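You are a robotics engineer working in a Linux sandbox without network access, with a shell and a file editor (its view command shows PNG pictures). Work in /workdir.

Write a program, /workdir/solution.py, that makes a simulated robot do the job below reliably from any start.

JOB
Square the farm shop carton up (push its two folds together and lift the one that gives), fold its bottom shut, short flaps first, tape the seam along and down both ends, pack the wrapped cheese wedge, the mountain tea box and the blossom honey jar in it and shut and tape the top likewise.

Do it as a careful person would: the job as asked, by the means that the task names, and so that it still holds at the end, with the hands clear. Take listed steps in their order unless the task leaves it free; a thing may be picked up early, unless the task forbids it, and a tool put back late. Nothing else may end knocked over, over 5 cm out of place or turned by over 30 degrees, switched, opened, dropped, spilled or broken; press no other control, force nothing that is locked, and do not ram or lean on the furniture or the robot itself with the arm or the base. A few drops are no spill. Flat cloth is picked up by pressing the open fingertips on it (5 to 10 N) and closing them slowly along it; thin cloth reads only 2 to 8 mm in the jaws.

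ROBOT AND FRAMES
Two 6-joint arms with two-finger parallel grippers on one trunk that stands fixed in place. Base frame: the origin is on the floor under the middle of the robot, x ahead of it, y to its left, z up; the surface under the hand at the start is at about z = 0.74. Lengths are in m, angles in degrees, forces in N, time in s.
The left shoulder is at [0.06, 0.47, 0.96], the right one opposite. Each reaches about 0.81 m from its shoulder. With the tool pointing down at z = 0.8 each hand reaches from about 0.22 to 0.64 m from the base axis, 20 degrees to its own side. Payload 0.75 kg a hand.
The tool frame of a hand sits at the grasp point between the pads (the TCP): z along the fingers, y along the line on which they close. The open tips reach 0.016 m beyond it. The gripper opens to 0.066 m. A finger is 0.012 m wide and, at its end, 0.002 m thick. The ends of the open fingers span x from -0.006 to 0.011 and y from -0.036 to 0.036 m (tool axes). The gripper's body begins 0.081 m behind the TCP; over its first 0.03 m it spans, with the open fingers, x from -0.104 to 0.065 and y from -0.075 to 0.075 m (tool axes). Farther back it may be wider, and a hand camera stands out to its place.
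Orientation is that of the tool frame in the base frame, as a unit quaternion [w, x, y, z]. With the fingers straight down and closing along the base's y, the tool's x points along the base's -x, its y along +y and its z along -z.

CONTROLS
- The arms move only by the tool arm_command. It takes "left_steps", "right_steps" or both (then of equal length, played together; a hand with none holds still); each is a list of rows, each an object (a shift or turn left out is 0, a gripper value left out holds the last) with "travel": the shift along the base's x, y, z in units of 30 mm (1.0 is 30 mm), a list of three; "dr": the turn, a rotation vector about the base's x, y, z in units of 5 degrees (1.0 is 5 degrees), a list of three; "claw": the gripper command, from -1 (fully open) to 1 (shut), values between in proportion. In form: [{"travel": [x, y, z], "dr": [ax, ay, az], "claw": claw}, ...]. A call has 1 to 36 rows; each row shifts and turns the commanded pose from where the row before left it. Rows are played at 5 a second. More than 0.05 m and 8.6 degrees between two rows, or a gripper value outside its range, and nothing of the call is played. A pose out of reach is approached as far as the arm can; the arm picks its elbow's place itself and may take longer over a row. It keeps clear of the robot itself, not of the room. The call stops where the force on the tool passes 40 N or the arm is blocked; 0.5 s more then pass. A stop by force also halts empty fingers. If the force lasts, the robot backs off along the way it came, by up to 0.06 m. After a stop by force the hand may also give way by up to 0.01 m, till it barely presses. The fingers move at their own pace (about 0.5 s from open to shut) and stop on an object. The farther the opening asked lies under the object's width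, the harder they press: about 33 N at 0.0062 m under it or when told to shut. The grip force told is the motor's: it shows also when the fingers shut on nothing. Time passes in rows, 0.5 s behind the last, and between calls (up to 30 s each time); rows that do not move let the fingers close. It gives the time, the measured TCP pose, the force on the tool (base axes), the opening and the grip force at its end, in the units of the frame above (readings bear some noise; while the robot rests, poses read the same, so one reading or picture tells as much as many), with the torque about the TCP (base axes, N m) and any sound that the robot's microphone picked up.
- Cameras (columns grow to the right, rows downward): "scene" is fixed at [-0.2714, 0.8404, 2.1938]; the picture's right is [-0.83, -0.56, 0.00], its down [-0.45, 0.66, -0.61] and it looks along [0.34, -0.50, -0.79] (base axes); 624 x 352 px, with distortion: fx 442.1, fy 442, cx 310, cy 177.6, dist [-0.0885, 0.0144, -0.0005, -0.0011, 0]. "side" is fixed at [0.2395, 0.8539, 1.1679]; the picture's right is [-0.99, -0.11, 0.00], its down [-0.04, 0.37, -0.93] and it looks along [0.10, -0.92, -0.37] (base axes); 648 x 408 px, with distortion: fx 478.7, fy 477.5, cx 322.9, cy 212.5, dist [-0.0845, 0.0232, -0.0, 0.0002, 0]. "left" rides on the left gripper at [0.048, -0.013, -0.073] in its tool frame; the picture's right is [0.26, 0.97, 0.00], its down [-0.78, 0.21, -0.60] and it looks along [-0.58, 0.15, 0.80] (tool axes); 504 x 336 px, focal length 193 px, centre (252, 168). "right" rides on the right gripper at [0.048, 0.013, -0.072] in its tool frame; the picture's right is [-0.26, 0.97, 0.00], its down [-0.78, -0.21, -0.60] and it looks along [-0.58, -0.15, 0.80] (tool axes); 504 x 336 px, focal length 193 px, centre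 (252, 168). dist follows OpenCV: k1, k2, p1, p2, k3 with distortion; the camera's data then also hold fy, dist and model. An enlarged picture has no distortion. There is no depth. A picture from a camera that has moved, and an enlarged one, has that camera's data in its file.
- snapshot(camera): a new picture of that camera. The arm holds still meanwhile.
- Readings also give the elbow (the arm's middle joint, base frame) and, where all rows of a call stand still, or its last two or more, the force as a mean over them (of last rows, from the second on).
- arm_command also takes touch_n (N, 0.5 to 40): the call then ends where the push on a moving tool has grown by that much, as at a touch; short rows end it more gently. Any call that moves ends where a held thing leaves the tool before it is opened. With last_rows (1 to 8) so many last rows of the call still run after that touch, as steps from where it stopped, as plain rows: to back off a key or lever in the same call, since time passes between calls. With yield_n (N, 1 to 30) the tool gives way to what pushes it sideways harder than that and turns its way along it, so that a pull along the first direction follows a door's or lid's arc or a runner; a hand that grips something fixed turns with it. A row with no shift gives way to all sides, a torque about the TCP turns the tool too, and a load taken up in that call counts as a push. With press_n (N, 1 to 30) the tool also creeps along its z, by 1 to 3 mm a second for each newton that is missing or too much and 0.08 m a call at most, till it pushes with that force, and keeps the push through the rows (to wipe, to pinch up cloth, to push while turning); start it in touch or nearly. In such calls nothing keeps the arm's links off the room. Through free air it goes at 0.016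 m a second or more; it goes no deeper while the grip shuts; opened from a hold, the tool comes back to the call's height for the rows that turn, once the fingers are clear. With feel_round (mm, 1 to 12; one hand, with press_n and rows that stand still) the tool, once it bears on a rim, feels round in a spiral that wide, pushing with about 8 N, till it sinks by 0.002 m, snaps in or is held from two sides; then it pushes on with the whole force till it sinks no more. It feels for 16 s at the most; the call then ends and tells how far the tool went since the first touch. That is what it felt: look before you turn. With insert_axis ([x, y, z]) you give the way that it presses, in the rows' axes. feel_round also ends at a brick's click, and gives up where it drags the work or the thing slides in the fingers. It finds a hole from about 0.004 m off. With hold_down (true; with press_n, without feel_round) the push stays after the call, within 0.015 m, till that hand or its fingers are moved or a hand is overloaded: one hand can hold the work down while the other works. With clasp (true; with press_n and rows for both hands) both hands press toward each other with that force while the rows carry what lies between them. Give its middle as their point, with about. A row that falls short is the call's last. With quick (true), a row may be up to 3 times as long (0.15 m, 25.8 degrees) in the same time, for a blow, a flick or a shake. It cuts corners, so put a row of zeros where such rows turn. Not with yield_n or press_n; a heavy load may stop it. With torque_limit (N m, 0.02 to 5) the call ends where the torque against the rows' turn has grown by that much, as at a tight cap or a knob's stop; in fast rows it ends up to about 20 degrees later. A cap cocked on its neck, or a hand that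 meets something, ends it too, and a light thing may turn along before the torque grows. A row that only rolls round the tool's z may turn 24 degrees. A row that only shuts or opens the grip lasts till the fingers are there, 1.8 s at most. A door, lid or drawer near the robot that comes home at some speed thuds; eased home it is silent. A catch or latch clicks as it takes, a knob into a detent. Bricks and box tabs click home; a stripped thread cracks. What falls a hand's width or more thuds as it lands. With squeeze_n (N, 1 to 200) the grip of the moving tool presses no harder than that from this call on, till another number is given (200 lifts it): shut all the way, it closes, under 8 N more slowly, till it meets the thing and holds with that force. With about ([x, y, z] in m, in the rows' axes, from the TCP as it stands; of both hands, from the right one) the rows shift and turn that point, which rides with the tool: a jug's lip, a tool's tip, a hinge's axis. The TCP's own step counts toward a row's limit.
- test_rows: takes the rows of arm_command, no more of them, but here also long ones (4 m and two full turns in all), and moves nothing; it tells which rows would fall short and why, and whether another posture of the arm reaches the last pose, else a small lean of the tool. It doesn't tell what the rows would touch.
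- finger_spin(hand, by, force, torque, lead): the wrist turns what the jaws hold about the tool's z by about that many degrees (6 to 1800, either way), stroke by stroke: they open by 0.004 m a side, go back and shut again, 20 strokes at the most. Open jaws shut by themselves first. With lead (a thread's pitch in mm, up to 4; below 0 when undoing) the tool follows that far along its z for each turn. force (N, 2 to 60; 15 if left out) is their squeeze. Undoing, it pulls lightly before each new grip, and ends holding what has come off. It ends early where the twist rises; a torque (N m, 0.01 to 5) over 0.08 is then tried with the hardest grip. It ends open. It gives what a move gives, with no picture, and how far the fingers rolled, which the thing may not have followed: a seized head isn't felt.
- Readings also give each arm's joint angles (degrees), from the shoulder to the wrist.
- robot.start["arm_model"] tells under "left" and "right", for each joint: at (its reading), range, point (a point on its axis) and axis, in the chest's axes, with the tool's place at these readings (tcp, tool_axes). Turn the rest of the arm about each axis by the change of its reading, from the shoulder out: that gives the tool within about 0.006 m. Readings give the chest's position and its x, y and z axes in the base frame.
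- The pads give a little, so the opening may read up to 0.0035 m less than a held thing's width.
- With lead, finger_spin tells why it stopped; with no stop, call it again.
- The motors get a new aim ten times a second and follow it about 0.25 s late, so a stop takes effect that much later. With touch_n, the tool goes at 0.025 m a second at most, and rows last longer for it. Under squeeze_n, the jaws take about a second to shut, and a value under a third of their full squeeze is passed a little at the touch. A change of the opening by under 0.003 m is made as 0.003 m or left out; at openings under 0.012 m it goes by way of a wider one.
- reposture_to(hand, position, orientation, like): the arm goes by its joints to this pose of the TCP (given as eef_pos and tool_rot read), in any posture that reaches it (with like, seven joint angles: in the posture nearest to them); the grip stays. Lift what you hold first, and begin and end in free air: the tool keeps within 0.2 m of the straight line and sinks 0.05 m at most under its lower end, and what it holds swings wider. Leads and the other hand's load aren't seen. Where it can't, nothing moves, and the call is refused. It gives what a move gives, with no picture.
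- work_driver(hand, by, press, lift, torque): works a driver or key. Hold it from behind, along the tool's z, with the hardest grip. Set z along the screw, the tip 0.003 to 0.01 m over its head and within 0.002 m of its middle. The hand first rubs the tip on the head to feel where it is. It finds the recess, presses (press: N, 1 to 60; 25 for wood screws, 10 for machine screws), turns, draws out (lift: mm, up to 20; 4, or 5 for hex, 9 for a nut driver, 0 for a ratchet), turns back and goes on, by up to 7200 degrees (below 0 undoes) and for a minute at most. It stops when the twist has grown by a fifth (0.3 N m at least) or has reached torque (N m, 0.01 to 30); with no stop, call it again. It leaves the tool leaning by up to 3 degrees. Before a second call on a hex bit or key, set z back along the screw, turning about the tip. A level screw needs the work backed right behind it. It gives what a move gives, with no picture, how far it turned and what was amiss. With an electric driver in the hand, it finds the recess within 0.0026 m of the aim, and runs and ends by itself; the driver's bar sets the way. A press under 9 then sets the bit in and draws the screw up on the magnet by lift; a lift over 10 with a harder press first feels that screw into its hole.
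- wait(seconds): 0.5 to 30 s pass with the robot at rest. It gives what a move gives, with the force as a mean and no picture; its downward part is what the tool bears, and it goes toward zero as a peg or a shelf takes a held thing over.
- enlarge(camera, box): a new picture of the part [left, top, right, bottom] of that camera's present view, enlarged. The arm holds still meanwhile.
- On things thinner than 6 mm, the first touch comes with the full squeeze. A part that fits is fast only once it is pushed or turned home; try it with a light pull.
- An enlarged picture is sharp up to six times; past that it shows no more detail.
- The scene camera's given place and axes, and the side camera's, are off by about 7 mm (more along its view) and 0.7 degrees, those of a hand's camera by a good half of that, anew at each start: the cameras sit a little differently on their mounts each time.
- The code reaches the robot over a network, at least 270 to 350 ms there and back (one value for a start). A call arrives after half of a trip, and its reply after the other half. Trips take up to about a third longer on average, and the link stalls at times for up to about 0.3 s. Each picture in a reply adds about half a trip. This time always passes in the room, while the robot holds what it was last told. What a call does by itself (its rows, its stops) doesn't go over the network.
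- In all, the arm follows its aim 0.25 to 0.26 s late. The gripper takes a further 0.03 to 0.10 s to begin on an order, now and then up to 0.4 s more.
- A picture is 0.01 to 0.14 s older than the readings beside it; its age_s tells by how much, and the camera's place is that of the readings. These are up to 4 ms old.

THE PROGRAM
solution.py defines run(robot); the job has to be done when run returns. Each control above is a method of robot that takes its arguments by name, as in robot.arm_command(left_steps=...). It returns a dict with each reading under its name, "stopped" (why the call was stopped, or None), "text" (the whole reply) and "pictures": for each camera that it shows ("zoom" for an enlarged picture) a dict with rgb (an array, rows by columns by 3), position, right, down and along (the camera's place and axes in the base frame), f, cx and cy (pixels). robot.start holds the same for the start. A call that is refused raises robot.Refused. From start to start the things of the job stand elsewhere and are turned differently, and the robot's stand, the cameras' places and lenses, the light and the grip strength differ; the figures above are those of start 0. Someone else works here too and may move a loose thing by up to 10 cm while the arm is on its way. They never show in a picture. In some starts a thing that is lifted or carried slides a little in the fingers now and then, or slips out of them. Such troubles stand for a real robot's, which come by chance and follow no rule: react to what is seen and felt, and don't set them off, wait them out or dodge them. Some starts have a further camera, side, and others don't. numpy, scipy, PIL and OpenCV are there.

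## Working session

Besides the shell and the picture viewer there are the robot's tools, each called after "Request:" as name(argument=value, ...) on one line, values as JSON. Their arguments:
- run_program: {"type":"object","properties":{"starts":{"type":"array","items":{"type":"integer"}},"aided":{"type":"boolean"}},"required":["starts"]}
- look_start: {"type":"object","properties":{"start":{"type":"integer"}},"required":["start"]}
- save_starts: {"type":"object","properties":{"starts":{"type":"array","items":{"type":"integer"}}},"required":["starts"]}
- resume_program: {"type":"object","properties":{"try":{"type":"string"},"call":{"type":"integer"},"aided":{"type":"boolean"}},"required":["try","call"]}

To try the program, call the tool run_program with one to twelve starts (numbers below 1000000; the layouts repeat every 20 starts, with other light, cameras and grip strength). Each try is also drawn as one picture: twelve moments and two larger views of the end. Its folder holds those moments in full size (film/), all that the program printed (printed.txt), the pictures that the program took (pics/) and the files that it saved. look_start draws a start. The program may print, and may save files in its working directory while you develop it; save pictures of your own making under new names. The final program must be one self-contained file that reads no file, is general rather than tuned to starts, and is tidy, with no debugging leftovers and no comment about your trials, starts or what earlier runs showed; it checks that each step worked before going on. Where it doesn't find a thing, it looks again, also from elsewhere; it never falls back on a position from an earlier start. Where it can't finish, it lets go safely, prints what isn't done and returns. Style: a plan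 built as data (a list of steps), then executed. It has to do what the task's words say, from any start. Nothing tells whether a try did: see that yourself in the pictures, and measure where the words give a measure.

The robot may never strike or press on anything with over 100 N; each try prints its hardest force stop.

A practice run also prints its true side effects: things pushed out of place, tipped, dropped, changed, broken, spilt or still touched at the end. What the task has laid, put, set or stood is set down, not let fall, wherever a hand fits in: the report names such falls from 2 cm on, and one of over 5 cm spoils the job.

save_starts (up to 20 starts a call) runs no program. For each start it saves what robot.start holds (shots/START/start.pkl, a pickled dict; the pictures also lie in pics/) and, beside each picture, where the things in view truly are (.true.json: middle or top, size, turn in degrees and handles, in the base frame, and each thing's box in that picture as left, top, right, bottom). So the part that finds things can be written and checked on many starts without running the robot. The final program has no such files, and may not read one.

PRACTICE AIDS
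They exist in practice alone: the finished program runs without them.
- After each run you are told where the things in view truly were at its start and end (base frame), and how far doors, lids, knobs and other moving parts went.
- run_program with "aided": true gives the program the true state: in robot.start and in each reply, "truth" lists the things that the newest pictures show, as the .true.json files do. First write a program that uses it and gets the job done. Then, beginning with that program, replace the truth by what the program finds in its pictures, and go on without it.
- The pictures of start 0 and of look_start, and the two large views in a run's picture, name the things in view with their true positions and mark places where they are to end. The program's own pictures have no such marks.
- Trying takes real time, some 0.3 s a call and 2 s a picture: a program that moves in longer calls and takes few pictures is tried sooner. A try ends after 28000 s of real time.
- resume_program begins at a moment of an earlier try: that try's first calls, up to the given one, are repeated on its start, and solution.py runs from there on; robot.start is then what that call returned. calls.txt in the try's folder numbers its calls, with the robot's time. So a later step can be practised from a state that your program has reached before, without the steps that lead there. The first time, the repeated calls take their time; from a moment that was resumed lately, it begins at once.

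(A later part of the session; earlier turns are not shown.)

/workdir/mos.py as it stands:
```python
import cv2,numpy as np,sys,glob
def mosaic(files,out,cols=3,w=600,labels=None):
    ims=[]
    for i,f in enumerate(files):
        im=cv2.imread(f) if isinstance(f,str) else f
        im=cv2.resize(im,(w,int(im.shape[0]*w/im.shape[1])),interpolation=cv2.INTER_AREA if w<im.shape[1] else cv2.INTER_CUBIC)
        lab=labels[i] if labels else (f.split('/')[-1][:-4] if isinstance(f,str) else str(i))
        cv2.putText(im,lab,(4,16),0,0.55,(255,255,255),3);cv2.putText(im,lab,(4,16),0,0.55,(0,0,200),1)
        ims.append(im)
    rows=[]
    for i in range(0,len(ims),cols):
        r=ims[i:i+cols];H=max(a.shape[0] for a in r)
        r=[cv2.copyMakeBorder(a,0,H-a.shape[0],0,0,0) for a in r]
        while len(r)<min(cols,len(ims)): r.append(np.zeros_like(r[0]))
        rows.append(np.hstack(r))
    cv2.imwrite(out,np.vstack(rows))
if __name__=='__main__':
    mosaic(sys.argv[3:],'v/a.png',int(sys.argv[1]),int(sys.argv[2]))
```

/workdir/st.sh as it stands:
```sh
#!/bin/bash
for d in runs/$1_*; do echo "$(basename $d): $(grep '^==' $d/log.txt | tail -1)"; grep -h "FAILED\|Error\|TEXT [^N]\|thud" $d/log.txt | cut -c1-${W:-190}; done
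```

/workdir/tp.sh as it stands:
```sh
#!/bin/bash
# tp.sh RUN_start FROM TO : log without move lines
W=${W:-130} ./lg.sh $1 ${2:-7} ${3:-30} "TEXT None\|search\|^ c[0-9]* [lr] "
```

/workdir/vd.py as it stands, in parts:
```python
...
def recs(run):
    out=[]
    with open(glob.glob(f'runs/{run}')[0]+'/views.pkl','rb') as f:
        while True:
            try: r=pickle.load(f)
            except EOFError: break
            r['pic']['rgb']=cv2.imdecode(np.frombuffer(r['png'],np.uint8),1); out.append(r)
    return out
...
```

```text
truly, parts that move: farm shop carton back top flap turns from 90 (shut) to 0 (open) degrees: 0 at the start, -1 to 1.4 on the way, 0.6 at the end; farm shop carton back wall turns from 90 (shut) to 0 (open) degrees: 178 at the start, 45 to 178 on the way, 89.6 at the end; farm shop carton left wall turns from 90 (shut) to 0 (open) degrees: 2 at the start, 2 to 135 on the way, 90.4 at the end; farm shop carton front top flap turns from 90 (shut) to 0 (open) degrees: 0 at the start, -0.4 to 2.4 on the way, 0.5 at the end; farm shop carton left top flap turns from 90 (shut) to 0 (open) degrees: 0 at the start, 0 to 0 on the way, 0 at the end; farm shop carton back bottom flap turns from 90 (shut) to 0 (open) degrees: 0 at the start, 0 to 90.4 on the way, 53.3 at the end; farm shop carton left bottom flap turns from 90 (shut) to 0 (open) degrees: 0 at the start, 0 to 155.1 on the way, 94.3 at the end; farm shop carton front bottom flap turns from 90 (shut) to 0 (open) degrees: 0 at the start, -0.6 to 90.4 on the way, 53.3 at the end
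Could not take the tape gun: an arm was stopped on its way.
Could not take the tape gun: an arm was stopped on its way.
Could not take the tape gun: an arm was stopped on its way.
Not done: take the tape gun; tape the bottom's far end; tape the bottom's seam and near end; put the tape gun back; check the tape gun's place; check the bottom's tape; turn the carton upright; spread the top's long flaps; pack the cheese wedge; pack the tea box; pack the honey jar; fold the top's short flaps; have the carton at the work place; fold the top's long flaps; take the tape gun; tape the top's far end; tape the top's seam and near end; put the tape gun back; check the tape gun's place; check the top's tape.
calls 307

start 52: the program ran to its end; ended at 1411 s after 553 calls; force stops 0; side effects: none; picture: runs/105_start52/film.png
truly, at the start (base frame, m): farm shop carton middle [0.326, -0.155, 0.742], turned -70.0 degrees; wrapped cheese wedge middle [0.578, 0.137, 0.76], turned -60.0 degrees; farm shop carton inside top [0.284, -0.17, 0.818], turned -70.0 degrees; mountain tea box middle [0.461, 0.072, 0.76], turned -114.0 degrees; blossom honey jar middle [0.291, 0.072, 0.771], turned 18.0 degrees; farm shop carton back wall middle [0.377, -0.295, 0.751], turned to 178.0 degrees (shut 90.0, open 0.0); farm shop carton back bottom flap middle [0.294, -0.326, 0.751], turned to 0.0 degrees (shut 90.0, open 0.0); farm shop carton left wall middle [0.313, -0.122, 0.748], turned to 2.0 degrees (shut 90.0, open 0.0); farm shop carton back top flap middle [0.461, -0.264, 0.751], turned to 0.0 degrees (shut 90.0, open 0.0); farm shop carton right wall middle [0.39, -0.328, 0.744], turned to 2.0 degrees (shut 90.0, open 0.0); farm shop carton front bottom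 flap middle [0.242, -0.185, 0.742], turned to 0.0 degrees (shut 90.0, open 0.0); farm shop carton left bottom flap middle [0.234, -0.151, 0.748], turned to 0.0 degrees (shut 90.0, open 0.0); farm shop carton right bottom flap middle [0.31, -0.358, 0.744], turned to -0.0 degrees (shut 90.0, open 0.0); farm shop carton front top flap middle [0.409, -0.124, 0.742], turned to 0.0 degrees (shut 90.0, open 0.0); farm shop carton left top flap middle [0.393, -0.092, 0.748], turned to 0.0 degrees (shut 90.0, open 0.0); farm shop carton right top flap middle [0.469, -0.299, 0.744], turned to -0.0 degrees (shut 90.0, open 0.0)
truly, at the end (base frame, m): farm shop carton middle [0.353, -0.087, 0.792], turned 166.0 degrees; wrapped cheese wedge middle [0.43, -0.029, 0.767], turned -103.0 degrees; farm shop carton inside top [0.372, -0.012, 0.748], turned 166.0 degrees; mountain tea box middle [0.307, 0.0, 0.767], turned 82.0 degrees; blossom honey jar middle [0.364, -0.013, 0.775], turned 3.0 degrees; red tape gun middle [0.467, -0.532, 0.769], turned 8.0 degrees; farm shop carton front top flap middle [0.363, -0.05, 0.843], turned to 90.2 degrees (shut 90.0, open 0.0)
truly, parts that move: farm shop carton back wall turns from 90 (shut) to 0 (open) degrees: 178 at the start, 45 to 178 on the way, 87.8 at the end; farm shop carton back bottom flap turns from 90 (shut) to 0 (open) degrees: 0 at the start, 0 to 90.5 on the way, 90 at the end; farm shop carton left wall turns from 90 (shut) to 0 (open) degrees: 2 at the start, 2 to 135 on the way, 92.2 at the end; farm shop carton back top flap turns from 90 (shut) to 0 (open) degrees: 0 at the start, -69.7 to 90.3 on the way, 90.3 at the end; farm shop carton right wall turns from 90 (shut) to 0 (open) degrees: 2 at the start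, 2 to 135 on the way, 92.2 at the end; farm shop carton front bottom flap turns from 90 (shut) to 0 (open) degrees: 0 at the start, -1.3 to 90.4 on the way, 90 at the end; farm shop carton left bottom flap turns from 90 (shut) to 0 (open) degrees: 0 at the start, 0 to 155 on the way, 89.7 at the end; farm shop carton right bottom flap turns from 90 (shut) to 0 (open) degrees: -0 at the start, -0 to 147.6 on the way, 89.7 at the end
The carton is packed and taped.
calls 553

start 54: the program ran to its end; ended at 1430 s after 550 calls; force stops 0; side effects: none; picture: runs/105_start54/film.png
truly, at the start (base frame, m): farm shop carton middle [0.467, -0.264, 0.742], turned -85.0 degrees; wrapped cheese wedge middle [0.42, 0.085, 0.76], turned -38.0 degrees; farm shop carton inside top [0.423, -0.268, 0.818], turned -85.0 degrees; mountain tea box middle [0.535, 0.035, 0.76], turned -91.0 degrees; blossom honey jar middle [0.306, 0.057, 0.771], turned 177.0 degrees; farm shop carton front bottom flap middle [0.378, -0.271, 0.742], turned to 0.0 degrees (shut 90.0, open 0.0); farm shop carton left bottom flap middle [0.379, -0.236, 0.748], turned to 0.0 degrees (shut 90.0, open 0.0); farm shop carton back bottom flap middle [0.391, -0.421, 0.751], turned to 0.0 degrees (shut 90.0, open 0.0); farm shop carton left wall middle [0.464, -0.229, 0.748], turned to 2.0 degrees (shut 90.0, open 0.0); farm shop carton back wall middle [0.48, -0.413, 0.751], turned to 178.0 degrees (shut 90.0, open 0.0); farm shop carton right bottom flap middle [0.398, -0.455, 0.744], turned to -0.0 degrees (shut 90.0, open 0.0); farm shop carton right wall middle [0.482, -0.449, 0.744], turned to 2.0 degrees (shut 90.0, open 0.0); farm shop carton front top flap middle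 [0.556, -0.257, 0.742], turned to 0.0 degrees (shut 90.0, open 0.0); farm shop carton left top flap middle [0.549, -0.222, 0.748], turned to 0.0 degrees (shut 90.0, open 0.0); farm shop carton back top flap middle [0.568, -0.406, 0.751], turned to 0.0 degrees (shut 90.0, open 0.0); farm shop carton right top flap middle [0.567, -0.441, 0.744], turned to -0.0 degrees (shut 90.0, open 0.0)
truly, at the end (base frame, m): farm shop carton middle [0.348, -0.069, 0.792], turned 160.0 degrees; wrapped cheese wedge middle [0.433, -0.025, 0.767], turned -108.0 degrees; mountain tea box middle [0.311, 0.027, 0.767], turned -110.0 degrees; blossom honey jar middle [0.374, 0.003, 0.775], turned 158.0 degrees; red tape gun middle [0.398, -0.681, 0.769], turned 7.0 degrees; farm shop carton front top flap middle [0.36, -0.033, 0.843], turned to 90.3 degrees (shut 90.0, open 0.0)
truly, parts that move: farm shop carton front bottom flap turns from 90 (shut) to 0 (open) degrees: 0 at the start, -1 to 90.5 on the way, 90 at the end; farm shop carton left bottom flap turns from 90 (shut) to 0 (open) degrees: 0 at the start, 0 to 154.6 on the way, 89.7 at the end; farm shop carton back bottom flap turns from 90 (shut) to 0 (open) degrees: 0 at the start, 0 to 90.5 on the way, 90 at the end; farm shop carton left wall turns from 90 (shut) to 0 (open) degrees: 2 at the start, 2 to 135 on the way, 92.2 at the end; farm shop carton back wall turns from 90 (shut) to 0 (open) degrees: 178 at the start, 45 to 178 on the way, 87.8 at the end; farm shop carton right bottom flap turns from 90 (shut) to 0 (open) degrees: -0 at the start, -0 to 156.5 on the way, 89.7 at the end; farm shop carton right wall turns from 90 (shut) to 0 (open) degrees: 2 at the start, 2 to 135 on the way, 92.2 at the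 end; farm shop carton front top flap turns from 90 (shut) to 0 (open) degrees: 0 at the start, -67.2 to 90.3 on the way, 90.3 at the end
The carton is packed and taped.
calls 550

start 56: the program ran to its end; ended at 1606 s after 613 calls; force stops 0; side effects: none; picture: runs/105_start56/film.png
truly, at the start (base frame, m): farm shop carton middle [0.381, -0.167, 0.742], turned -60.0 degrees; wrapped cheese wedge middle [0.313, 0.186, 0.76], turned -11.0 degrees; farm shop carton inside top [0.343, -0.189, 0.818], turned -60.0 degrees; mountain tea box middle [0.505, 0.048, 0.76], turned 50.0 degrees; blossom honey jar middle [0.395, 0.033, 0.771], turned 53.0 degrees; farm shop carton back bottom flap middle [0.379, -0.341, 0.751], turned to 0.0 degrees (shut 90.0, open 0.0); farm shop carton back wall middle [0.456, -0.297, 0.751], turned to 178.0 degrees (shut 90.0, open 0.0); farm shop carton right bottom flap middle [0.4, -0.37, 0.744], turned to -0.0 degrees (shut 90.0, open 0.0); farm shop carton left top flap middle [0.437, -0.095, 0.748], turned to 0.0 degrees (shut 90.0, open 0.0); farm shop carton back top flap middle [0.533, -0.253, 0.751], turned to 0.0 degrees (shut 90.0, open 0.0); farm shop carton front bottom flap middle [0.304, -0.212, 0.742], turned to 0.0 degrees (shut 90.0, open 0.0); farm shop carton left wall middle [0.364, -0.137, 0.748], turned to 2.0 degrees (shut 90.0, open 0.0); farm shop carton left bottom flap middle [0.29, -0.179, 0.748], turned to 0.0 degrees (shut 90.0, open 0.0); farm shop carton front top flap middle [0.458, -0.123, 0.742], turned to 0.0 degrees (shut 90.0, open 0.0); red tape gun middle [0.423, -0.565, 0.769], turned 20.0 degrees; leaflet middle [0.744, -0.222, 0.873], turned -89.0 degrees
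truly, at the end (base frame, m): farm shop carton middle [0.345, -0.076, 0.792], turned 160.0 degrees; wrapped cheese wedge middle [0.427, -0.031, 0.767], turned -107.0 degrees; farm shop carton inside top [0.371, -0.003, 0.748], turned 160.0 degrees; mountain tea box middle [0.31, 0.016, 0.767], turned -106.0 degrees; blossom honey jar middle [0.371, -0.007, 0.775], turned 32.0 degrees; red tape gun middle [0.414, -0.563, 0.769], turned 20.0 degrees; farm shop carton front top flap middle [0.358, -0.04, 0.843], turned to 90.2 degrees (shut 90.0, open 0.0)
truly, parts that move: farm shop carton back bottom flap turns from 90 (shut) to 0 (open) degrees: 0 at the start, 0 to 90.5 on the way, 90 at the end; farm shop carton back wall turns from 90 (shut) to 0 (open) degrees: 178 at the start, 45 to 178 on the way, 87.6 at the end; farm shop carton right bottom flap turns from 90 (shut) to 0 (open) degrees: -0 at the start, -0 to 150.4 on the way, 89.7 at the end; farm shop carton left top flap turns from 90 (shut) to 0 (open) degrees: 0 at the start, 0 to 131.9 on the way, 90 at the end; farm shop carton back top flap turns from 90 (shut) to 0 (open) degrees: 0 at the start, -69.1 to 90.3 on the way, 90.3 at the end; farm shop carton front bottom flap turns from 90 (shut) to 0 (open) degrees: 0 at the start, -0.4 to 90.4 on the way, 90 at the end; farm shop carton left wall turns from 90 (shut) to 0 (open) degrees: 2 at the start, 2 to 135 on the way, 92.4 at the end; farm shop carton left bottom flap turns from 90 (shut) to 0 (open) degrees: 0 at the start, 0 to 156.1 on the way, 89.7 at the end
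Could not set the goods aside: an arm was stopped on its way.
The carton is packed and taped.
calls 613

start 57: the program ran to its end; ended at 1604 s after 649 calls; force stops 0; side effects: none; picture: runs/105_start57/film.png
truly, at the start (base frame, m): farm shop carton middle [0.317, -0.22, 0.742], turned -82.0 degrees; wrapped cheese wedge middle [0.316, 0.064, 0.76], turned 91.0 degrees; farm shop carton inside top [0.273, -0.226, 0.818], turned -82.0 degrees; mountain tea box middle [0.619, -0.062, 0.76], turned -18.0 degrees; blossom honey jar middle [0.411, -0.046, 0.771], turned 38.0 degrees; farm shop carton left top flap middle [0.397, -0.173, 0.748], turned to 0.0 degrees (shut 90.0, open 0.0); farm shop carton left wall middle [0.312, -0.185, 0.748], turned to 2.0 degrees (shut 90.0, open 0.0); farm shop carton back wall middle [0.338, -0.368, 0.751], turned to 178.0 degrees (shut 90.0, open 0.0); farm shop carton front top flap middle [0.405, -0.207, 0.742], turned to 0.0 degrees (shut 90.0, open 0.0); farm shop carton back top flap middle [0.426, -0.356, 0.751], turned to 0.0 degrees (shut 90.0, open 0.0); farm shop carton left bottom flap middle [0.228, -0.196, 0.748], turned to 0.0 degrees (shut 90.0, open 0.0); farm shop carton right wall middle [0.343, -0.403, 0.744], turned to 2.0 degrees (shut 90.0, open 0.0); farm shop carton back bottom flap middle [0.25, -0.38, 0.751], turned to 0.0 degrees (shut 90.0, open 0.0); farm shop carton right top flap middle [0.427, -0.391, 0.744], turned to -0.0 degrees (shut 90.0, open 0.0); farm shop carton right bottom flap middle [0.258, -0.415, 0.744], turned to -0.0 degrees (shut 90.0, open 0.0); farm shop carton front bottom flap middle [0.229, -0.232, 0.742], turned to 0.0 degrees (shut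 90.0, open 0.0)
truly, at the end (base frame, m): farm shop carton middle [0.336, -0.064, 0.866], turned -14.0 degrees; wrapped cheese wedge middle [0.583, 0.261, 0.76], turned 1.0 degrees; farm shop carton inside top [0.353, 0.011, 0.911], turned -14.0 degrees; mountain tea box middle [0.583, 0.172, 0.76], turned 0.0 degrees; blossom honey jar middle [0.256, 0.218, 0.771], turned 38.0 degrees; farm shop carton back bottom flap middle [0.357, 0.05, 0.917], turned to 90.5 degrees (shut 90.0, open 0.0); farm shop carton left bottom flap middle [0.279, 0.03, 0.911], turned to 93.7 degrees (shut 90.0, open 0.0); farm shop carton front bottom flap middle [0.344, -0.027, 0.917], turned to 90.3 degrees (shut 90.0, open 0.0); farm shop carton right bottom flap middle [0.422, -0.007, 0.912], turned to 91.8 degrees (shut 90.0, open 0.0); farm shop carton back wall middle [0.366, 0.087, 0.866], turned to 88.0 degrees (shut 90.0, open 0.0); farm shop carton left wall middle [0.242, 0.038, 0.866], turned to 92.0 degrees (shut 90.0, open 0.0); farm shop carton right wall middle [0.46, -0.014, 0.866], turned to 92.0 degrees (shut 90.0, open 0.0); farm shop carton back top flap middle [0.366, 0.086, 0.778], turned to 1.5 degrees (shut 90.0, open 0.0); farm shop carton front top flap middle [0.336, -0.064, 0.778], turned to 0.0 degrees (shut 90.0, open 0.0); farm shop carton left top flap middle [0.243, 0.038, 0.782], turned to 1.1 degrees (shut 90.0, open 0.0); farm shop carton right top flap middle [0.46, -0.015, 0.782], turned to -0.0 degrees (shut 90.0, open 0.0)
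truly, parts that move: farm shop carton left top flap turns from 90 (shut) to 0 (open) degrees: 0 at the start, 0 to 1.4 on the way, 1.1 at the end; farm shop carton left wall turns from 90 (shut) to 0 (open) degrees: 2 at the start, 2 to 135 on the way, 92 at the end; farm shop carton back wall turns from 90 (shut) to 0 (open) degrees: 178 at the start, 45 to 178 on the way, 88 at the end; farm shop carton front top flap turns from 90 (shut) to 0 (open) degrees: 0 at the start, -0.6 to 3.2 on the way, 0 at the end; farm shop carton back top flap turns from 90 (shut) to 0 (open) degrees: 0 at the start, -1 to 3.4 on the way, 1.5 at the end; farm shop carton left bottom flap turns from 90 (shut) to 0 (open) degrees: 0 at the start, 0 to 154.1 on the way, 93.7 at the end; farm shop carton right wall turns from 90 (shut) to 0 (open) degrees: 2 at the start, 2 to 135 on the way, 92 at the end; farm shop carton back bottom flap turns from 90 (shut) to 0 (open) degrees: 0 at the start, 0 to 90.5 on the way, 90.5 at the end
Could not check the bottom's tape: the tape has a gap at the seam.
Could not check the bottom's tape: the tape has a gap at the seam.
Could not check the bottom's tape: the tape has a gap at the seam.
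Not done: check the bottom's tape; turn the carton upright; spread the top's long flaps; pack the cheese wedge; pack the tea box; pack the honey jar; fold the top's short flaps; have the carton at the work place; fold the top's long flaps; take the tape gun; tape the top's far end; tape the top's seam and near end; put the tape gun back; check the tape gun's place; check the top's tape.
calls 649

start 58: the program ran to its end; ended at 1478 s after 559 calls; force stops 0; side effects: none; picture: runs/105_start58/film.png
truly, at the start (base frame, m): farm shop carton middle [0.365, -0.149, 0.742], turned -106.0 degrees; wrapped cheese wedge middle [0.385, 0.266, 0.76], turned -126.0 degrees; farm shop carton inside top [0.322, -0.137, 0.818], turned -106.0 degrees; mountain tea box middle [0.421, 0.042, 0.76], turned -153.0 degrees; blossom honey jar middle [0.274, 0.079, 0.771], turned 117.0 degrees; farm shop carton back wall middle [0.324, -0.293, 0.751], turned to 178.0 degrees (shut 90.0, open 0.0); farm shop carton back top flap middle [0.41, -0.317, 0.751], turned to 0.0 degrees (shut 90.0, open 0.0); farm shop carton left wall middle [0.375, -0.115, 0.748], turned to 2.0 degrees (shut 90.0, open 0.0); farm shop carton back bottom flap middle [0.239, -0.269, 0.751], turned to 0.0 degrees (shut 90.0, open 0.0); farm shop carton front top flap middle [0.451, -0.173, 0.742], turned to 0.0 degrees (shut 90.0, open 0.0); farm shop carton left top flap middle [0.457, -0.138, 0.748], turned to 0.0 degrees (shut 90.0, open 0.0); farm shop carton front bottom flap middle [0.28, -0.125, 0.742], turned to 0.0 degrees (shut 90.0, open 0.0); farm shop carton left bottom flap middle [0.293, -0.092, 0.748], turned to 0.0 degrees (shut 90.0, open 0.0); leaflet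 middle [0.689, -0.119, 0.873], turned -88.0 degrees; red tape gun middle [0.489, -0.526, 0.769], turned 13.0 degrees
truly, at the end (base frame, m): farm shop carton middle [0.345, -0.068, 0.792], turned 163.0 degrees; wrapped cheese wedge middle [0.423, -0.02, 0.767], turned -106.0 degrees; farm shop carton inside top [0.368, 0.006, 0.748], turned 163.0 degrees; mountain tea box middle [0.311, 0.02, 0.767], turned 74.0 degrees; blossom honey jar middle [0.366, -0.003, 0.775], turned 100.0 degrees; red tape gun middle [0.49, -0.532, 0.769], turned 12.0 degrees; farm shop carton back top flap middle [0.385, 0.041, 0.843], turned to 90.3 degrees (shut 90.0, open 0.0); farm shop carton back wall middle [0.396, 0.078, 0.792], turned to 87.9 degrees (shut 90.0, open 0.0); farm shop carton front top flap middle [0.357, -0.031, 0.843], turned to 90.3 degrees (shut 90.0, open 0.0)
truly, parts that move: farm shop carton back wall turns from 90 (shut) to 0 (open) degrees: 178 at the start, 45 to 178 on the way, 87.9 at the end; farm shop carton back top flap turns from 90 (shut) to 0 (open) degrees: 0 at the start, -68 to 90.3 on the way, 90.3 at the end; farm shop carton left wall turns from 90 (shut) to 0 (open) degrees: 2 at the start, 2 to 135 on the way, 92.1 at the end; farm shop carton back bottom flap turns from 90 (shut) to 0 (open) degrees: 0 at the start, 0 to 90.5 on the way, 90 at the end; farm shop carton front top flap turns from 90 (shut) to 0 (open) degrees: 0 at the start, -62.8 to 90.3 on the way, 90.3 at the end; farm shop carton left top flap turns from 90 (shut) to 0 (open) degrees: 0 at the start, 0 to 131.9 on the way, 90 at the end; farm shop carton front bottom flap turns from 90 (shut) to 0 (open) degrees: 0 at the start, -1.3 to 90.4 on the way, 90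 at the end; farm shop carton left bottom flap turns from 90 (shut) to 0 (open) degrees: 0 at the start, 0 to 157.1 on the way, 89.7 at the end
The carton is packed and taped.
calls 559
```

```bash
cd /workdir; ./st.sh 105 | grep -v "check the top's tape"; cat lg.sh tq.sh
```

```text
   FAILED c415 the honey jar is not in the carton ['pack:1720']
105_start51: == 9 take the tape gun (call 271)
   c190 TEXT stopped in row 3 (right hand): the force on the tool passed its limit at 51 N (the readings are from after the stop); the commanded pose is now the measured one {}
   FAILED c190 an arm was stopped on its way ['take_gun:1864', 'swing_gun:1857', '_logged_move:2313']
   c234 TEXT stopped in row 3 (right hand): the force on the tool passed its limit at 47 N (the readings are from after the stop); the commanded pose is now the measured one {}
   FAILED c234 an arm was stopped on its way ['take_gun:1864', 'swing_gun:1857', '_logged_move:2313']
   c287 TEXT stopped in row 3 (right hand): the force on the tool passed its limit at 52 N (the readings are from after the stop); the commanded pose is now the measured one {}
   FAILED c287 an arm was stopped on its way ['take_gun:1864', 'swing_gun:1857', '_logged_move:2313']
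   c61 TEXT stopped in row 7 (left hand): the held thing left the tool; the commanded pose is now the measured one {}
   FAILED c61 an arm was stopped on its way ['make_room:1296', 'set_aside:1288', 'set_down:1197']
105_start57: == 14 check the bottom's tape (call 635)
   FAILED c319 the tape has a gap at the seam ['check_tape:2183']
   FAILED c476 the tape has a gap at the seam ['check_tape:2183']
   FAILED c642 the tape has a gap at the seam ['check_tape:2183']
#!/bin/bash
# lg.sh RUN_start STEP_FROM [STEP_TO] [grep -v pattern]
f=$(ls -d runs/$1)/log.txt; awk -v a=$2 -v b=${3:-$2} '/^== /{k=$2} k>=a&&k<=b' $f | grep -v "${4:-^zzzz}" | grep -v '^  File\|^    [a-z]\|^Trace\|^ *[~^]' | sed 's/  */ /g; s/\[ /[/g; s/ \]/]/g; s/\b0\././g;' | cut -c1-${W:-200}
#!/bin/bash
# tq.sh RUN_start : taping lines only
W=${W:-125} ./tp.sh $1 ${2:-10} ${3:-28} | grep "^== 1[01]\|^== 2[45]\|see c\|@\|FAIL\|bare\|TEXT" | sed 's/ t \(-\?[0-9]*\) \(-\?[0-9]*\) \(-\?[0-9]*\) e/ t\1,\2,\3 e/'
```

```bash
cd /workdir && cat src/d5_tape.py
```

```text
# ---------------------------------------------------------------------------------------------
# Steps: the tape gun
# ---------------------------------------------------------------------------------------------

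DROOP = 42                      # the gun's head sinks by this much, till its tail bears on the hand
USUAL_SEAT = vec(0.003, 0, 0.005, -4, 1, 0)     # its shift in the fingers, and its turn about its own axes
FLEX = 7                        # degrees by which it gives in the fingers, per N m
NOSE = 0.196                    # from the grip to where the head rests on the table
SKID = 0.014                    # the head slides forward as the handle is laid down
HEAD_WEIGHT = 3                 # as if it hung at the roller
WALL = END + ROLLER_RADIUS      # where the roller touches an end wall
FLAP_TOP = LONG_HINGE + BOARD / 2
FACINGS = (-90, 0, 90)          # of the near wall, the top and the far wall; on these the gun has:
TWIST = (0, -5, -10)            # a roll about its handle in the fingers
LEAN = (18, 16, 0)              # a lean onto the roller's right end
TOE_IN = (-8, 2, 6)             # a turn about their normal
LANE = (0.012, 0.014, 0.008)    # an aim to the left of the seam, since pressing and rolling send it right
SHOVE = 0.009                   # by so much as soon as it is pressed
HOVER = vec(0.009, 0.007, -0.008)       # how far off its aim the lifted roller is when it lands well
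LIFTED = 2 * ROLLER_RADIUS      # at this height it has no lean, lest it slide off its tail
WALL_RIPS = 3                   # so often the roll is heard along an end wall
SHIFTS = vec(-0.011, 0.011, -0.022, 0.022)      # across the seam, where the tape won't stick
SWING = {way: Pose(vec(0.37 - 0.08 * cos(way), -0.47 - 0.08 * sin(way), 0.95), rz(180 + way) @ DOWN)
         for way in range(30, 331, 30)}         # the hand's poses that turn the hanging gun on the spot
OVER_CARTON = 1.07              # a hand at this height carries the gun clear of the carton
TAIL_TO_NOSE = 0.257
GUN_BED = vec(0.42, -0.62, 0)                   # a place where it is easily taken


def shove_gun(job, kind):
    """With the fingertips, tips a gun that stands on edge onto its side plate, or draws one that
    lies flat toward the open table."""
    rig, frame = job.rig, table_frame(job.places[kind])
    head, plate = kind.parts[1][1], kind.parts[-1][1]
    spot = np.r_[head.mean(0)[:2], head[:, 2].max()]
    if kind in (GUN_ON_ROLLER, GUN_ON_ROLL):
        way = Y * np.sign(plate[0, 1])
        spot, way, push = spot - 0.05 * way - Z * 0.015, frame.R @ way, 0
    else:
        way, push = (GUN_BED - frame.place(kind.grip)) * (1, 0.4, 0), 10
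    spot, shift = frame.place(spot), way * 0.09 / norm(way)
    for tilt, yaw in itertools.product((0, -15, 15), (0, 90, -90, 180)):
        touch = tips_at(spot, leaning(heading(spot - SHOULDER["right"]), tilt, yaw), opening=0.02)
        if reachable("right", touch, touch + shift) and is_clear(job, kind, hand_room(touch), 0.004):
            rig.travel({"right": touch + Z * 0.05}, above=0.95)
            pressed = (touch + Z * -0.003).but(push=Z * -push)
            rig.move({"right": touch + Z * 0.008}, {"right": pressed}, {"right": pressed + shift},
                     {"right": touch + shift + Z * 0.06}, step=0.008, free=0)
            return
    raise Failed("the tape gun is out of the right hand's reach")


def hang_gun(job):
    """Lifts the gun by its tail till it hangs, and lays it down with its roll up. The hand leans
    at first, so that the gun goes down on the right side."""
    rig, arm, held = job.rig, job.rig["right"], job.held
    rest = table_frame(GUN_BED) @ Pose(TAIL - Z * 0.003, rz(180 * (held.thing is UPTURNED_GUN)) @ held.pose.R.T)
    arc = [Pose(rest.p + TAIL_TO_NOSE * vec(1 - cos(angle), 0, sin(angle)), ry(-lean) @ rest.R)
           for angle, lean in ((80, 30), (65, 24), (50, 16), (35, 8), (20, 0), (10, 0))]
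    arm.load = (0.4, np.zeros(3))
    rig.move({"right": raised("right", arm.aim.but(opening=None), TABLE + TAIL_TO_NOSE + 0.03)}, step=0.015, free=0)
    rig.travel({"right": arc[0] + Z * 0.03}, above=1.2 * (arm.aim.p[1] > -0.25), free=0)
    rig.move(*({"right": pose} for pose in arc[:3]), step=0.012, free=0)
    arm.load = (0.1, np.zeros(3))
    rig.move(*({"right": pose} for pose in arc[3:]), step=0.012, free=0)
    lower_gun(job, rest)


def lower_gun(job, rest):
    """Lowers the gun's handle to the table and lets go. If it has slid in the fingers, it is there early."""
    rig, arm = job.rig, job.rig["right"]
    arm.load, arm.contact = (0.0, TIP), TIP
    rig.move({"right": rest + Z * 0.03}, step=0.008, rest=2, free=0)
    afloat = arm.lag[2]
    for height in np.linspace(0.0225, 0.0015, 4):
        moved = rig.move({"right": rest + Z * height}, step=0.006, rest=2, free=0, must=False)
        if not moved or arm.lag[2] > afloat + 0.004:
            break
    let_go(job)
    rig.move({"right": hover(rest)}, rest=1)


def grip_gun(job):
    """Closes the right hand lightly on the gun's handle. If the gun lies badly, it is first set
    right. Unless the robot itself has moved it, it belongs where it is found."""
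    job.rig.travel({"right": PARK["right"]}, above=ALOFT)
    find(job, GUN)
    for _ in range(8):
        kind = next(kind for kind in GUNS if kind in job.places)
        usual = grips(GUN, (0, -10)) if kind is GUN else []
        by_tail = [Pose(TAIL - Z * 0.008 if kind is GUN else kind.grip, rz(yaw) @ DOWN, WIDE)
                   for yaw in (0, 180) if kind in (GUN, UPTURNED_GUN)]
        grip = next((grip for grip in usual + by_tail if can_hold(job, "right", kind, job.places[kind], grip)), None)
        as_usual = any(grip is other for other in usual)
        if grip and not pick_up(job, "right", kind, grip, 10 if as_usual else 200, 0.95):
            continue
        place = job.held.taken_from if job.held else job.places[kind]
        if job.gun_home is None or not job.gun_astray and norm((place - job.gun_home)[:2]) > 0.035:
            job.gun_home = place
        job.gun_astray = True
        if as_usual:
            job.gun_grip, job.gun_seat = grip, USUAL_SEAT
            return
        if grip:
            hang_gun(job)
        else:
            shove_gun(job, kind)
        find(job, GUN)
    raise Failed("the tape gun could not be picked up")


def lift_gun(job):
    """Lifts the gun's handle in a light grip while its head stays down, and then grips it hard."""
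    rig, arm = job.rig, job.rig["right"]
    grip_gun(job)
    arm.load = (0.15, np.zeros(3))
    rig.move(*({"right": pose} for pose in gun_lift(job, job.held.taken_from)[1:]), step=0.012, rest=2, free=0)
    rig.grip("right", 0)
    arm.load = (0.25, vec(0.04, 0, 0.05))
    rig.move({"right": raised("right", arm.aim, 0.93)}, free=0)


def swing_gun(job, goal):
    """Carries the hanging gun to a pose, low over the free part of the table, turning it the way
    that the wrist allows."""
    def roll_of(pose):
        return inverse("right", pose)[5]

    rig, arm = job.rig, job.rig["right"]
    if arm.aim.p[1] > -0.3 or arm.aim.R[2, 2] > -cos(15):
        entry = min(SWING.values(), key=lambda pose: abs(roll_of(pose) - roll_of(arm.aim)))
        rig.travel({"right": entry}, above=OVER_CARTON, free=0)
    first, last = roll_of(arm.aim), roll_of(goal)
    stops = [pose for pose in SWING.values() if min(first, last) < roll_of(pose) < max(first, last)]
    rig.move(*({"right": pose} for pose in stops[::1 if first > last else -1] + [goal]), swing=8, free=0)


def take_gun(job):
    """Brings the gun to the carton's far end. If it has slid in the fingers, it is taken anew."""
    for tries_left in (2, 1, 0):
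        lift_gun(job)
        swing_gun(job, SWING[270])
        job.nudge, job.trim = np.zeros(3), np.zeros(3)
        job.rig.travel(gun_at(job, WALL + 0.015, LIFTED, 72), above=OVER_CARTON, free=0)
        measure_gun(job)
        slide = job.gun_seat - USUAL_SEAT
        if not tries_left or abs(slide[0]) < 0.012 and slide[2] < 0.007 and slide[4] < 5.5:
            return
        return_gun(job)


def gun_in_hand(seat):
    pose = Pose(seat[:3] + X * 0.01, ry(-DROOP)) @ grips(GUN, [0])[0].inverted
    return Pose(np.zeros(3), turn(pose.R @ seat[3:6])) @ pose


def measure_gun(job):
    """Renews the gun's seat in the hand, and the carton's place across the seam. The left camera
    sees the roll and the carton. The right one sees the handle, but from so near that it only
    tells its direction."""
    def gun(seat):
        return [(colour, (right.tool @ gun_in_hand(seat)).place(corners)) for colour, corners in HELD_GUN]

    def carton(values):
        return job.carton @ Pose(values[:3], rz(values[3]))

    left, right = (job.rig.look(side) for side in SIDES)
    left.known[:] = right.known[:] = True
    right.maps["tape"], right.weight = 0 * right.value, 0.3
    cameras = left.camera(), right.camera()
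    seats = [USUAL_SEAT] + [job.gun_seat + (0, 0, 0, 0, 0, pitch) for pitch in (0, -7, 7)]
    fits = [fit_outline([left, right], gun, np.r_[seat, 0, 0, 0], (0.008, 0.0015, 0.004, 6, 4, 6, *[0.003] * 3),
                        (30, 15, 7, 3), lambda values: (cameras[0], cameras[1] + values[6:])) for seat in seats]
    fit = max(fits, key=lambda fit: fit.matched @ (1, right.weight))
    if fit.matched[1] < 15 or abs(fit.values[4]) > 15:
        raise Failed("the tape gun is not in the hand as it should be")
    job.gun_seat = fit.values[:6]
    job.rig["right"].contact = gun_in_hand(job.gun_seat).place(ROLLER)
    fit = fit_outline([left], lambda values: carton_parts(carton(values), 90, [90] * 4, 90), np.zeros(4),
                      (0.005, 0.008, 0.002, 2))
    if fit.support > 0.5:
        job.carton = carton(fit.values * (0, 1, 0, 1))


def gun_lift(job, place):
    """The hand's way up from the gun lying at a place, leaving the gun's head where it is."""
    pose = table_frame(place) @ job.gun_grip.but(opening=None)
    return [pose + NOSE * (pose.R[:, 0] * (1 - cos(angle)) + Z * sin(angle)) for angle in np.linspace(0, DROOP + 10, 5)]


def return_gun(job):
    """Lays the gun down head first."""
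    rest, *lower, top = gun_lift(job, job.gun_home - rz(job.gun_home[2]) @ X * SKID)
    swing_gun(job, raised("right", top, 0.93))
    job.rig.move(*({"right": pose} for pose in [top] + lower[::-1]), step=0.015, free=0)
    lower_gun(job, rest)


def check_gun(job):
    """Looks whether the gun lies where it was, and sets it right if it does not."""
    for _ in range(3):
        find(job, GUN)
        off = job.places.get(GUN, np.inf) - job.gun_home
        if norm(off[:2]) < 0.03 and abs(wrap(off[2])) < 15:
            job.gun_astray = False
            return
        lift_gun(job)
        return_gun(job)
    raise Failed("the tape gun is not back in its place")


def facing_at(along, height):
    return np.sign(along) * np.interp(height, (0, ROLLER_RADIUS), (90, 0))


def gun_at(job, along, height, pitch, force=(0, 0, 0)):
    """The right hand's waypoint for the roller's middle at a place along the seam and a height over
    the flaps, the handle raised by pitch and the roller pressing with a force. Lean and toe-in keep
    the gun's tail against the hand; the lean is less where the wrist would straighten."""
    facing = facing_at(along, height)
    twist, most, toe_in, lane = (np.interp(facing, FACINGS, values) for values in (TWIST, LEAN, TOE_IN, LANE))
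    most = np.interp(height, (ROLLER_RADIUS, LIFTED), (most, -3))
    in_hand = gun_in_hand(job.gun_seat * (1, 0, 1, 0, 1, 0) + (0, 0, 0, twist, 0, 0))
    ahead, _, normal = ry(facing).T
    middle, push = vec(along, lane, FLAP_TOP + height) + job.nudge + job.trim, job.carton.R @ force
    hands = []
    for lean in np.arange(min(most, 0), most + 0.5):
        roller = job.carton @ Pose(middle + normal * ROLLER_HALF * abs(sin(lean)),
                                   turn(-toe_in * normal) @ turn(lean * ahead) @ ry(pitch) @ rx(90))
        hand = roller @ (in_hand.inverted + -ROLLER)
        flex = turn(FLEX * np.cross(roller.p - hand.p, push + Z * HEAD_WEIGHT))
        hand = Pose(hand.p, flex @ hand.R, push=push)
        joints = true_joints("right", hand, job.rig["right"].errors)
        if hands and joints is not None and joints[4] - job.rig["right"].errors[4] < 14:
            break
        hands.append(hand)
    return {"right": hands[-1]}


def roller_seen(job, hand):
    return (job.carton.inverted @ hand @ gun_in_hand(job.gun_seat)).place(ROLLER)


def trim_aim(job, station, gains, offset=0):
    """Looks, and corrects the aim by how far the roller would miss a station if it were sent there."""
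    measure_gun(job)
    arm, (along, height) = job.rig["right"], station[:2]
    goal = vec(along, np.interp(facing_at(along, height), FACINGS, LANE) - SHOVE, FLAP_TOP + height) + job.nudge
    miss = roller_seen(job, gun_at(job, *station)["right"] @ arm.aim.inverted @ arm.pose) - goal - offset
    job.trim -= np.clip(miss, -0.025, 0.025) * gains
    return miss


def roll(job, *stations, step=0.004):
    """Moves the gun, and returns what the tape was heard to do: "rip" as it comes off the roll,
    "snap" as it parts."""
    job.rig.heard = ""
    job.rig.move(*(gun_at(job, *station) for station in stations), step=step, swing=step * 500, rest=2, free=0)
    sounds = re.findall("rip|snap", job.rig.heard)
    job.stuck |= "rip" in sounds and len(stations[-1]) > 3
    return sounds


def gun_lag(job):
    return job.rig["right"].lag @ job.carton.R


def pressing(station, share):
    return *station[:3], station[3] * share


def lifted(station):
    along, height, pitch, force = station
    return along - 0.012 * np.sign(force[0]), height - 0.007 * np.sign(force[2]), pitch


def slipped_off(job, station):
    return gun_lag(job) @ station[3] > 0.012 * norm(station[3])


def set_roller(job, station, watched, onward=None):
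    """Presses the roller on, and returns the sounds. Just past an edge, it feels its way onward or
    back till it neither slips off that edge nor tears the tape by leaving a gap; on the corner
    above a wall it would bear too little moment. Where it is watched, it is then slid to where it
    should be, but set down anew where it has skipped a part of the seam, is about to drop off its
    end or may have its own end in it."""
    gap, sounds, on_top, farthest = False, [], station[1] > 0, -np.inf
    for attempt in range(8):
        roll(job, lifted(station), step=0.008)
        if watched and on_top and attempt == 0:
            trim_aim(job, lifted(station), 1, HOVER)
        news = roll(job, pressing(station, 0), step=0.008) + roll(job, station, step=0.008)
        on_corner = not on_top and attempt < 4 and job.rig["right"].moment[1] < 0.75
        slipped = on_corner or slipped_off(job, station)
        sounds, gap = sounds + news, not slipped and ("snap" in news or gap and not news)
        if onward is not None and (slipped or gap):
            roll(job, lifted(station), step=0.008)
            job.nudge += 0.005 * onward * (1 if slipped else -1)
        elif not watched:
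            return sounds
        else:
            along, across, _ = trim_aim(job, station, vec(0.6, 0.8, 0.8) * (station[3] == 0))
            farthest = max(farthest, along)
            if farthest > -0.007 and along < 0.007 and across < 0.009 or not on_top or attempt > 3:
                return sounds + roll(job, station)
    raise Failed("the roller would not stay on the carton")


def trials(job):
    """Yields the factor for the roller's force, for one try after another. Where the tape has
    stuck it tries again harder, and else it shifts the aim across the seam."""
    lane, untried, share = job.nudge[1], list(SHIFTS), 1
    for attempt in range(10):
        job.stuck = False
        yield share
        if job.stuck and (attempt == 0 or job.nudge[1] != lane):
            lane, untried, share = job.nudge[1], list(SHIFTS), 1.2
            continue
        untried = [shift for shift in untried if abs(lane + shift) < 0.035]
        if not untried:
            break
        job.nudge[1], share = lane + untried.pop(0), 1.15
    raise Failed("the tape would not stick")


def tape_wall(job, stations, watched, onward=None):
    """Rolls up or down an end wall till enough tape has come off the roll in one piece, and returns
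    the station where it has. If it only began too late, it begins again from farther back."""
    sounds = []
    for share in trials(job):
        for _ in range(3):
            sounds, heard = (sounds + set_roller(job, pressing(stations[0], share), watched, onward))[-1:], 0
            for at, station in enumerate(stations[1:], 1):
                news = roll(job, pressing(station, share))
                sounds, heard = sounds + news, at if news else heard
                on_top = onward is not None and slipped_off(job, station)
                if on_top or at - heard > 5:
                    break
                if sounds[-WALL_RIPS:] == ["rip"] * WALL_RIPS:
                    return station
            roll(job, lifted(stations[0] if on_top else station), step=0.008)
            if not on_top and (not heard or at - heard > 4):
                break
            job.nudge[2] += 0.005 * np.sign(stations[0][1] - stations[1][1]) * (-1 if on_top else 1)


def tape_seam(job, stations, watched, onward=None):
    """Rolls along the seam to the last station or the seam's end, and returns where the tape was
    last heard. Where it falls silent or tears, the roller goes back there for another try."""
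    heard = 0
    for share in trials(job):
        first = max(heard - 1, 0)
        set_roller(job, pressing(stations[first], share), watched, None if first else onward)
        level, patience = -np.inf, 0.048
        for at, station in list(enumerate(stations))[first + 1:]:
            along, sounds = station[0], roll(job, pressing(station, share))
            if "snap" in sounds:
                break
            if sounds:
                heard, patience = at, 0.034
            level = max(level, gun_lag(job)[2]) if along < -0.085 else -np.inf
            silence, dropped = stations[heard][0] - along, gun_lag(job)[2] < level - 0.0035
            at_end = sounds and along + gun_lag(job)[0] < -0.086
            if (at_end or dropped or station is stations[-1]) and silence < 0.03:
                return stations[heard][0]
            if dropped or silence > patience:
                break
            if watched and at == first + 4 and heard > first:
                trim_aim(job, pressing(station, share), 0.8 * Y)
        roll(job, lifted(station), step=0.008)


def cut_tape(job, last):
    """Tips the gun over its roller till the blade meets the wall and the tape is heard to snap."""
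    roll(job, (-WALL, last[1] + 0.006, last[2], X * 2))
    job.nudge[2] = 0
    for height, pitch in itertools.product((-0.048, -0.038), (45, 51, 57, 63)):
        if roll(job, (-WALL, height, pitch, X * (3 if pitch < 50 else 4)))[-1:] == ["snap"]:
            return
    raise Failed("the tape was not cut")


def tape_far_end(job):
    """The handle stands steeply here, to clear the left hand."""
    rig = job.rig
    rig.move(gun_at(job, WALL + 0.015, -0.046, 76), step=0.012, rest=2)
    tape_wall(job, [(WALL, height, 76, X * -9) for height in np.arange(-0.046, -0.003, 0.006)], watched=True)
    measure_gun(job)
    job.carton += job.carton.R @ X * (roller_seen(job, rig["right"].pose)[0] - WALL)
    job.nudge[2] = job.trim[2] = 0
    job.trim[0] -= 0.008
    roll(job, (WALL + 0.003, -0.012, 76))
    trim_aim(job, (WALL + 0.003, -0.012, 76), X)
    roll(job, (WALL + 0.004, 0.004, 75), (END + 0.002, 0.02, 73))
    seam = [(along, ROLLER_RADIUS, 72, Z * -10) for along in np.arange(0.103, 0.015, -0.007)]
    job.taped_to = tape_seam(job, seam, watched=True, onward=-X) + job.nudge[0] + job.trim[0]


def tape_near_end(job):
    """The left hand makes way while the tape holds the flaps, and then steadies the carton from
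    behind the gun."""
    rig = job.rig
    pitches = (15, 15) if job.carton.p[2] > UPRIGHT else (24, 39)       # to clear the platform

    def seam(first, last, spacing):
        return [(along, ROLLER_RADIUS, np.interp(along, (-0.11, 0.04), (35, 46)), Z * -10)
                for along in np.arange(first, last, -spacing)]

    left = rig["left"].aim.but(push=np.zeros(3))
    rig.move({"left": left.back(0.025)}, {"left": left + job.carton.R @ vec(-0.01, 0.15, 0.05)}, step=0.015, free=0)
    job.nudge[0], job.trim = 0, np.clip(job.trim, -0.008, 0.008) * Y
    roll(job, *((job.taped_to, LIFTED, pitch) for pitch in range(72, 45, -5)), step=0.008)
    job.taped_to = tape_seam(job, seam(job.taped_to + 0.008, -0.075, 0.007), watched=False)
    hold = tips_at(job.carton.place((0.01, 0.02, FLAP_TOP)), leaning(-124, 45, 170), TIP - Y * WIDE / 2, opening=WIDE)
    rig.travel({"left": raised("left", hold + job.carton.R @ vec(0, 0.12, 0.07), 0)}, free=0)
    rig.move({"left": hold + job.carton.R @ vec(0, 0.02, 0.04)}, {"left": hold + Z * 0.01}, rest=2)
    rig.move({"left": hold.but(push=Z * -14)}, step=0.003, rest=2, free=0)
    last = tape_seam(job, seam(job.taped_to, -0.16, 0.004), watched=False)
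    wall = [(-WALL, height, np.interp(height, (-0.06, -0.02), pitches[::-1]), X * 7)
            for height in np.arange(-0.018, -0.07, -0.006)]
    roll(job, (last, LIFTED, 35), (-WALL - 0.015, LIFTED, 35), step=0.008)
    rig.move({"left": hold.but(push=job.carton.R @ vec(-3, 0, -14))}, rest=1, free=0)
    cut_tape(job, tape_wall(job, wall, watched=False, onward=-Z))
    rig.move(gun_at(job, -WALL - 0.025, -0.03, 50), gun_at(job, -WALL - 0.03, 0.04, 50), step=0.01, free=0)
    rig.move({"left": hold.back(0.07)}, step=0.015, free=0)
    rig.travel({"left": PARK["left"]}, above=ALOFT)


def bare_spots(job, side, spots, normal):
    """How many of some spots on a face of the carton are seen to have no tape on them, looking
    just like the card on either side."""
    rig, middle = job.rig, job.carton.place(spots.mean(0))
    clear = job.carton.p[2] + FLAP_TOP + 0.04

    def facing(pose):
        sight = pose.place(rig[side].camera.p) - middle
        return sight @ job.carton.R @ normal / norm(sight)

    poses = viewpoints(rig[side], middle, vec(0.22, 0.28) + 0.35 * np.ptp(spots[:, 0]), clear, (25, 35, 45), 0.1, 0.61)
    best = max(map(facing, poses), default=0)
    if best < 0.2:
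        return 0
    rig.travel({side: nearest(side, [pose for pose in poses if facing(pose) > best - 0.08])}, above=clear)
    view = rig.look(side)
    rig.travel({side: PARK[side]}, above=clear)
    pixels = view.project(job.carton.place(spots + vec(0.011, -0.011, 0.045, -0.045)[:, None, None] * Y))
    tones = np.array([sample(view.saturation, pixels), np.log(sample(view.value, pixels) + 1)])
    in_sight = sample(view.past_fingers.astype(float), pixels).min(0) > 0.9
    return int((in_sight & (np.linalg.norm(tones[:, :2] - tones[:, 2:], axis=0).min(0) < 0.07)).sum())


def check_tape(job):
    measure_carton(job, (90, 90, 90, 90))
    job.rig.travel(PARK, above=ALOFT)
    down = FLAP_TOP - vec(0.015, 0.032, 0.05)
    faces = [("seam", "left", block(np.linspace(-0.1, 0.1, 12), [0], [FLAP_TOP]), Z),
             ("near end", "left", block([-END], [0], down), -X),
             ("far end", "right", block([END], [0], down), X)]
    for name, side, spots, normal in faces:
        if bare_spots(job, side, spots, normal):
            raise Failed(f"the tape has a gap at the {name}")
```

```bash
cd /workdir && W=170 ./lg.sh 105_start51 9 9 | head -24; cat > t75.py <<'E'
from vd import *
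R=[r for r in recs(sys.argv[1]) if r['n'] in map(int,sys.argv[2:])]
mosaic([r['pic']['rgb'][:,:,::-1].copy() for r in R],'v/a.png',3,500)
E
ls runs/105_start51/film runs/105_start51/pics | head -30; python3 -c "
from vd import *
print([r['n'] for r in recs('105_start51') if 165<r['n']<215])"
```

```text
== 9 take the tape gun (call 174)
 c175 r [.3 -.42 1.064] e [-.1 . 4.] [.2 -.5 .1] F [6 2 4] w .0661 q [10 -22 111 3 90 3]
 c176 r [.271 -.456 1.079] e [-1.9 .3 2.8] [-.1 -.3 .3] F [5 1 3] w .0661 q [15 -30 116 -11 92 18]
 search c177 tape gun [.609 -.585 17.742] true []
 c178 r [.447 -.49 .993] e [2.1 -1.2 -2.] [-.1 . .1] F [-6 0 0] w .0661 q [8 -4 112 -26 57 25]
 search c179 tape gun [.609 -.585 18.202] true ([.574, -.607, .769], 18.0, 0)
 c180 r [.539 -.635 .884] e [-1.6 .6 .1] [.4 1.1 -.3] F [3 -1 3] w .0661 q [-20 36 71 3 75 144]
 search c181 tape gun [.607 -.584 18.784] true ([.574, -.607, .769], 18.0, 0)
 c182 r [.538 -.635 .819] e [-.7 .9 -.1] [.3 .4 .] F [2 0 5] w .0661 q [-20 40 76 3 64 143]
 search c183 tape gun [.607 -.583 18.859] true ([.574, -.607, .769], 18.0, 0)
 c184 r [.537 -.635 .789] e [-1.6 .3 -.4] [.4 .5 -.] F [2 -1 3] w .0661 q [-20 43 78 3 60 143]
 c185 r [.537 -.636 .759] e [-1.9 -1. -.] [-.1 .2 .1] F [-3 1 5] w .0661 q [-20 46 78 2 56 143]
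 c187 r [.609 -.611 .909] e [-.2 -.4 -4.1] [-.2 .5 -.] F [-22 5 -6] w .0221 q [-16 50 39 2 91 148]
 c189 r [.608 -.61 .942] e [-.1 .5 -3.6] [-. .5 -.1] F [-18 6 -8] M [-.3 .1 .] w .0213 q [-16 51 32 2 98 148]
 c190 TEXT stopped in row 3 (right hand): the force on the tool passed its limit at 51 N (the readings are from after the stop); the commanded pose is now the measured on
 c190 r [.585 -.603 .897] e [. . .] [. . .] F [-13 4 -5] M [-.1 .2 .] w .0207 q [-16 48 46 2 91 148]
 FAILED c190 an arm was stopped on its way ['take_gun:1864', 'swing_gun:1857', '_logged_move:2313']
 -> make_safe c190
 c192 r [.573 -.6 1.021] e [5.8 -1.6 15.] [-.4 -1.7 -.3] F [0 0 -4] M [-.2 .3 -.] w .0207 q [-16 47 23 2 114 148]
 c192 l [.279 .007 1.05] e [2.7 -7.9 16.9] [-1.5 -2. -1.1] F [1 -1 -6] w .0599 q [-77 15 80 35 66 -67]
 c193 l [.304 .414 1.083] e [4. -6.5 23.4] [-2.2 -2.3 .1] F [7 -2 3] w .0661 q [-12 -22 108 0 92 -3]
 -> return_gun c193
 c194 r [.599 -.617 .944] e [2.1 -1.9 -2.3] [-.1 -.1 -.] F [14 -4 -1] M [-.2 .4 -.] w .0207 q [-17 47 39 3 94 147]
 c195 r [.534 -.638 .816] e [4.3 -.7 13.2] [-.3 -1.8 .2] F [0 -1 3] M [-. -.1 -.] w .0207 q [-21 38 80 3 60 142]
runs/105_start51/film:
00_0s.png
01_30s.png
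02_71s.png
03_105s.png
04_145s.png
05_185s.png
06_270s.png
07_336s.png
08_431s.png
09_541s.png
10_744s.png
11_835s.png

runs/105_start51/pics:
000_left.json
000_left.png
000_right.json
000_right.png
000_scene.json
000_scene.png
000_side.json
000_side.png
004_right.json
004_right.png
007_right.json
007_right.png
010_right.json
010_right.png
012_right.json
[166, 174, 177, 179, 181, 183, 205, 206, 208, 210]
```

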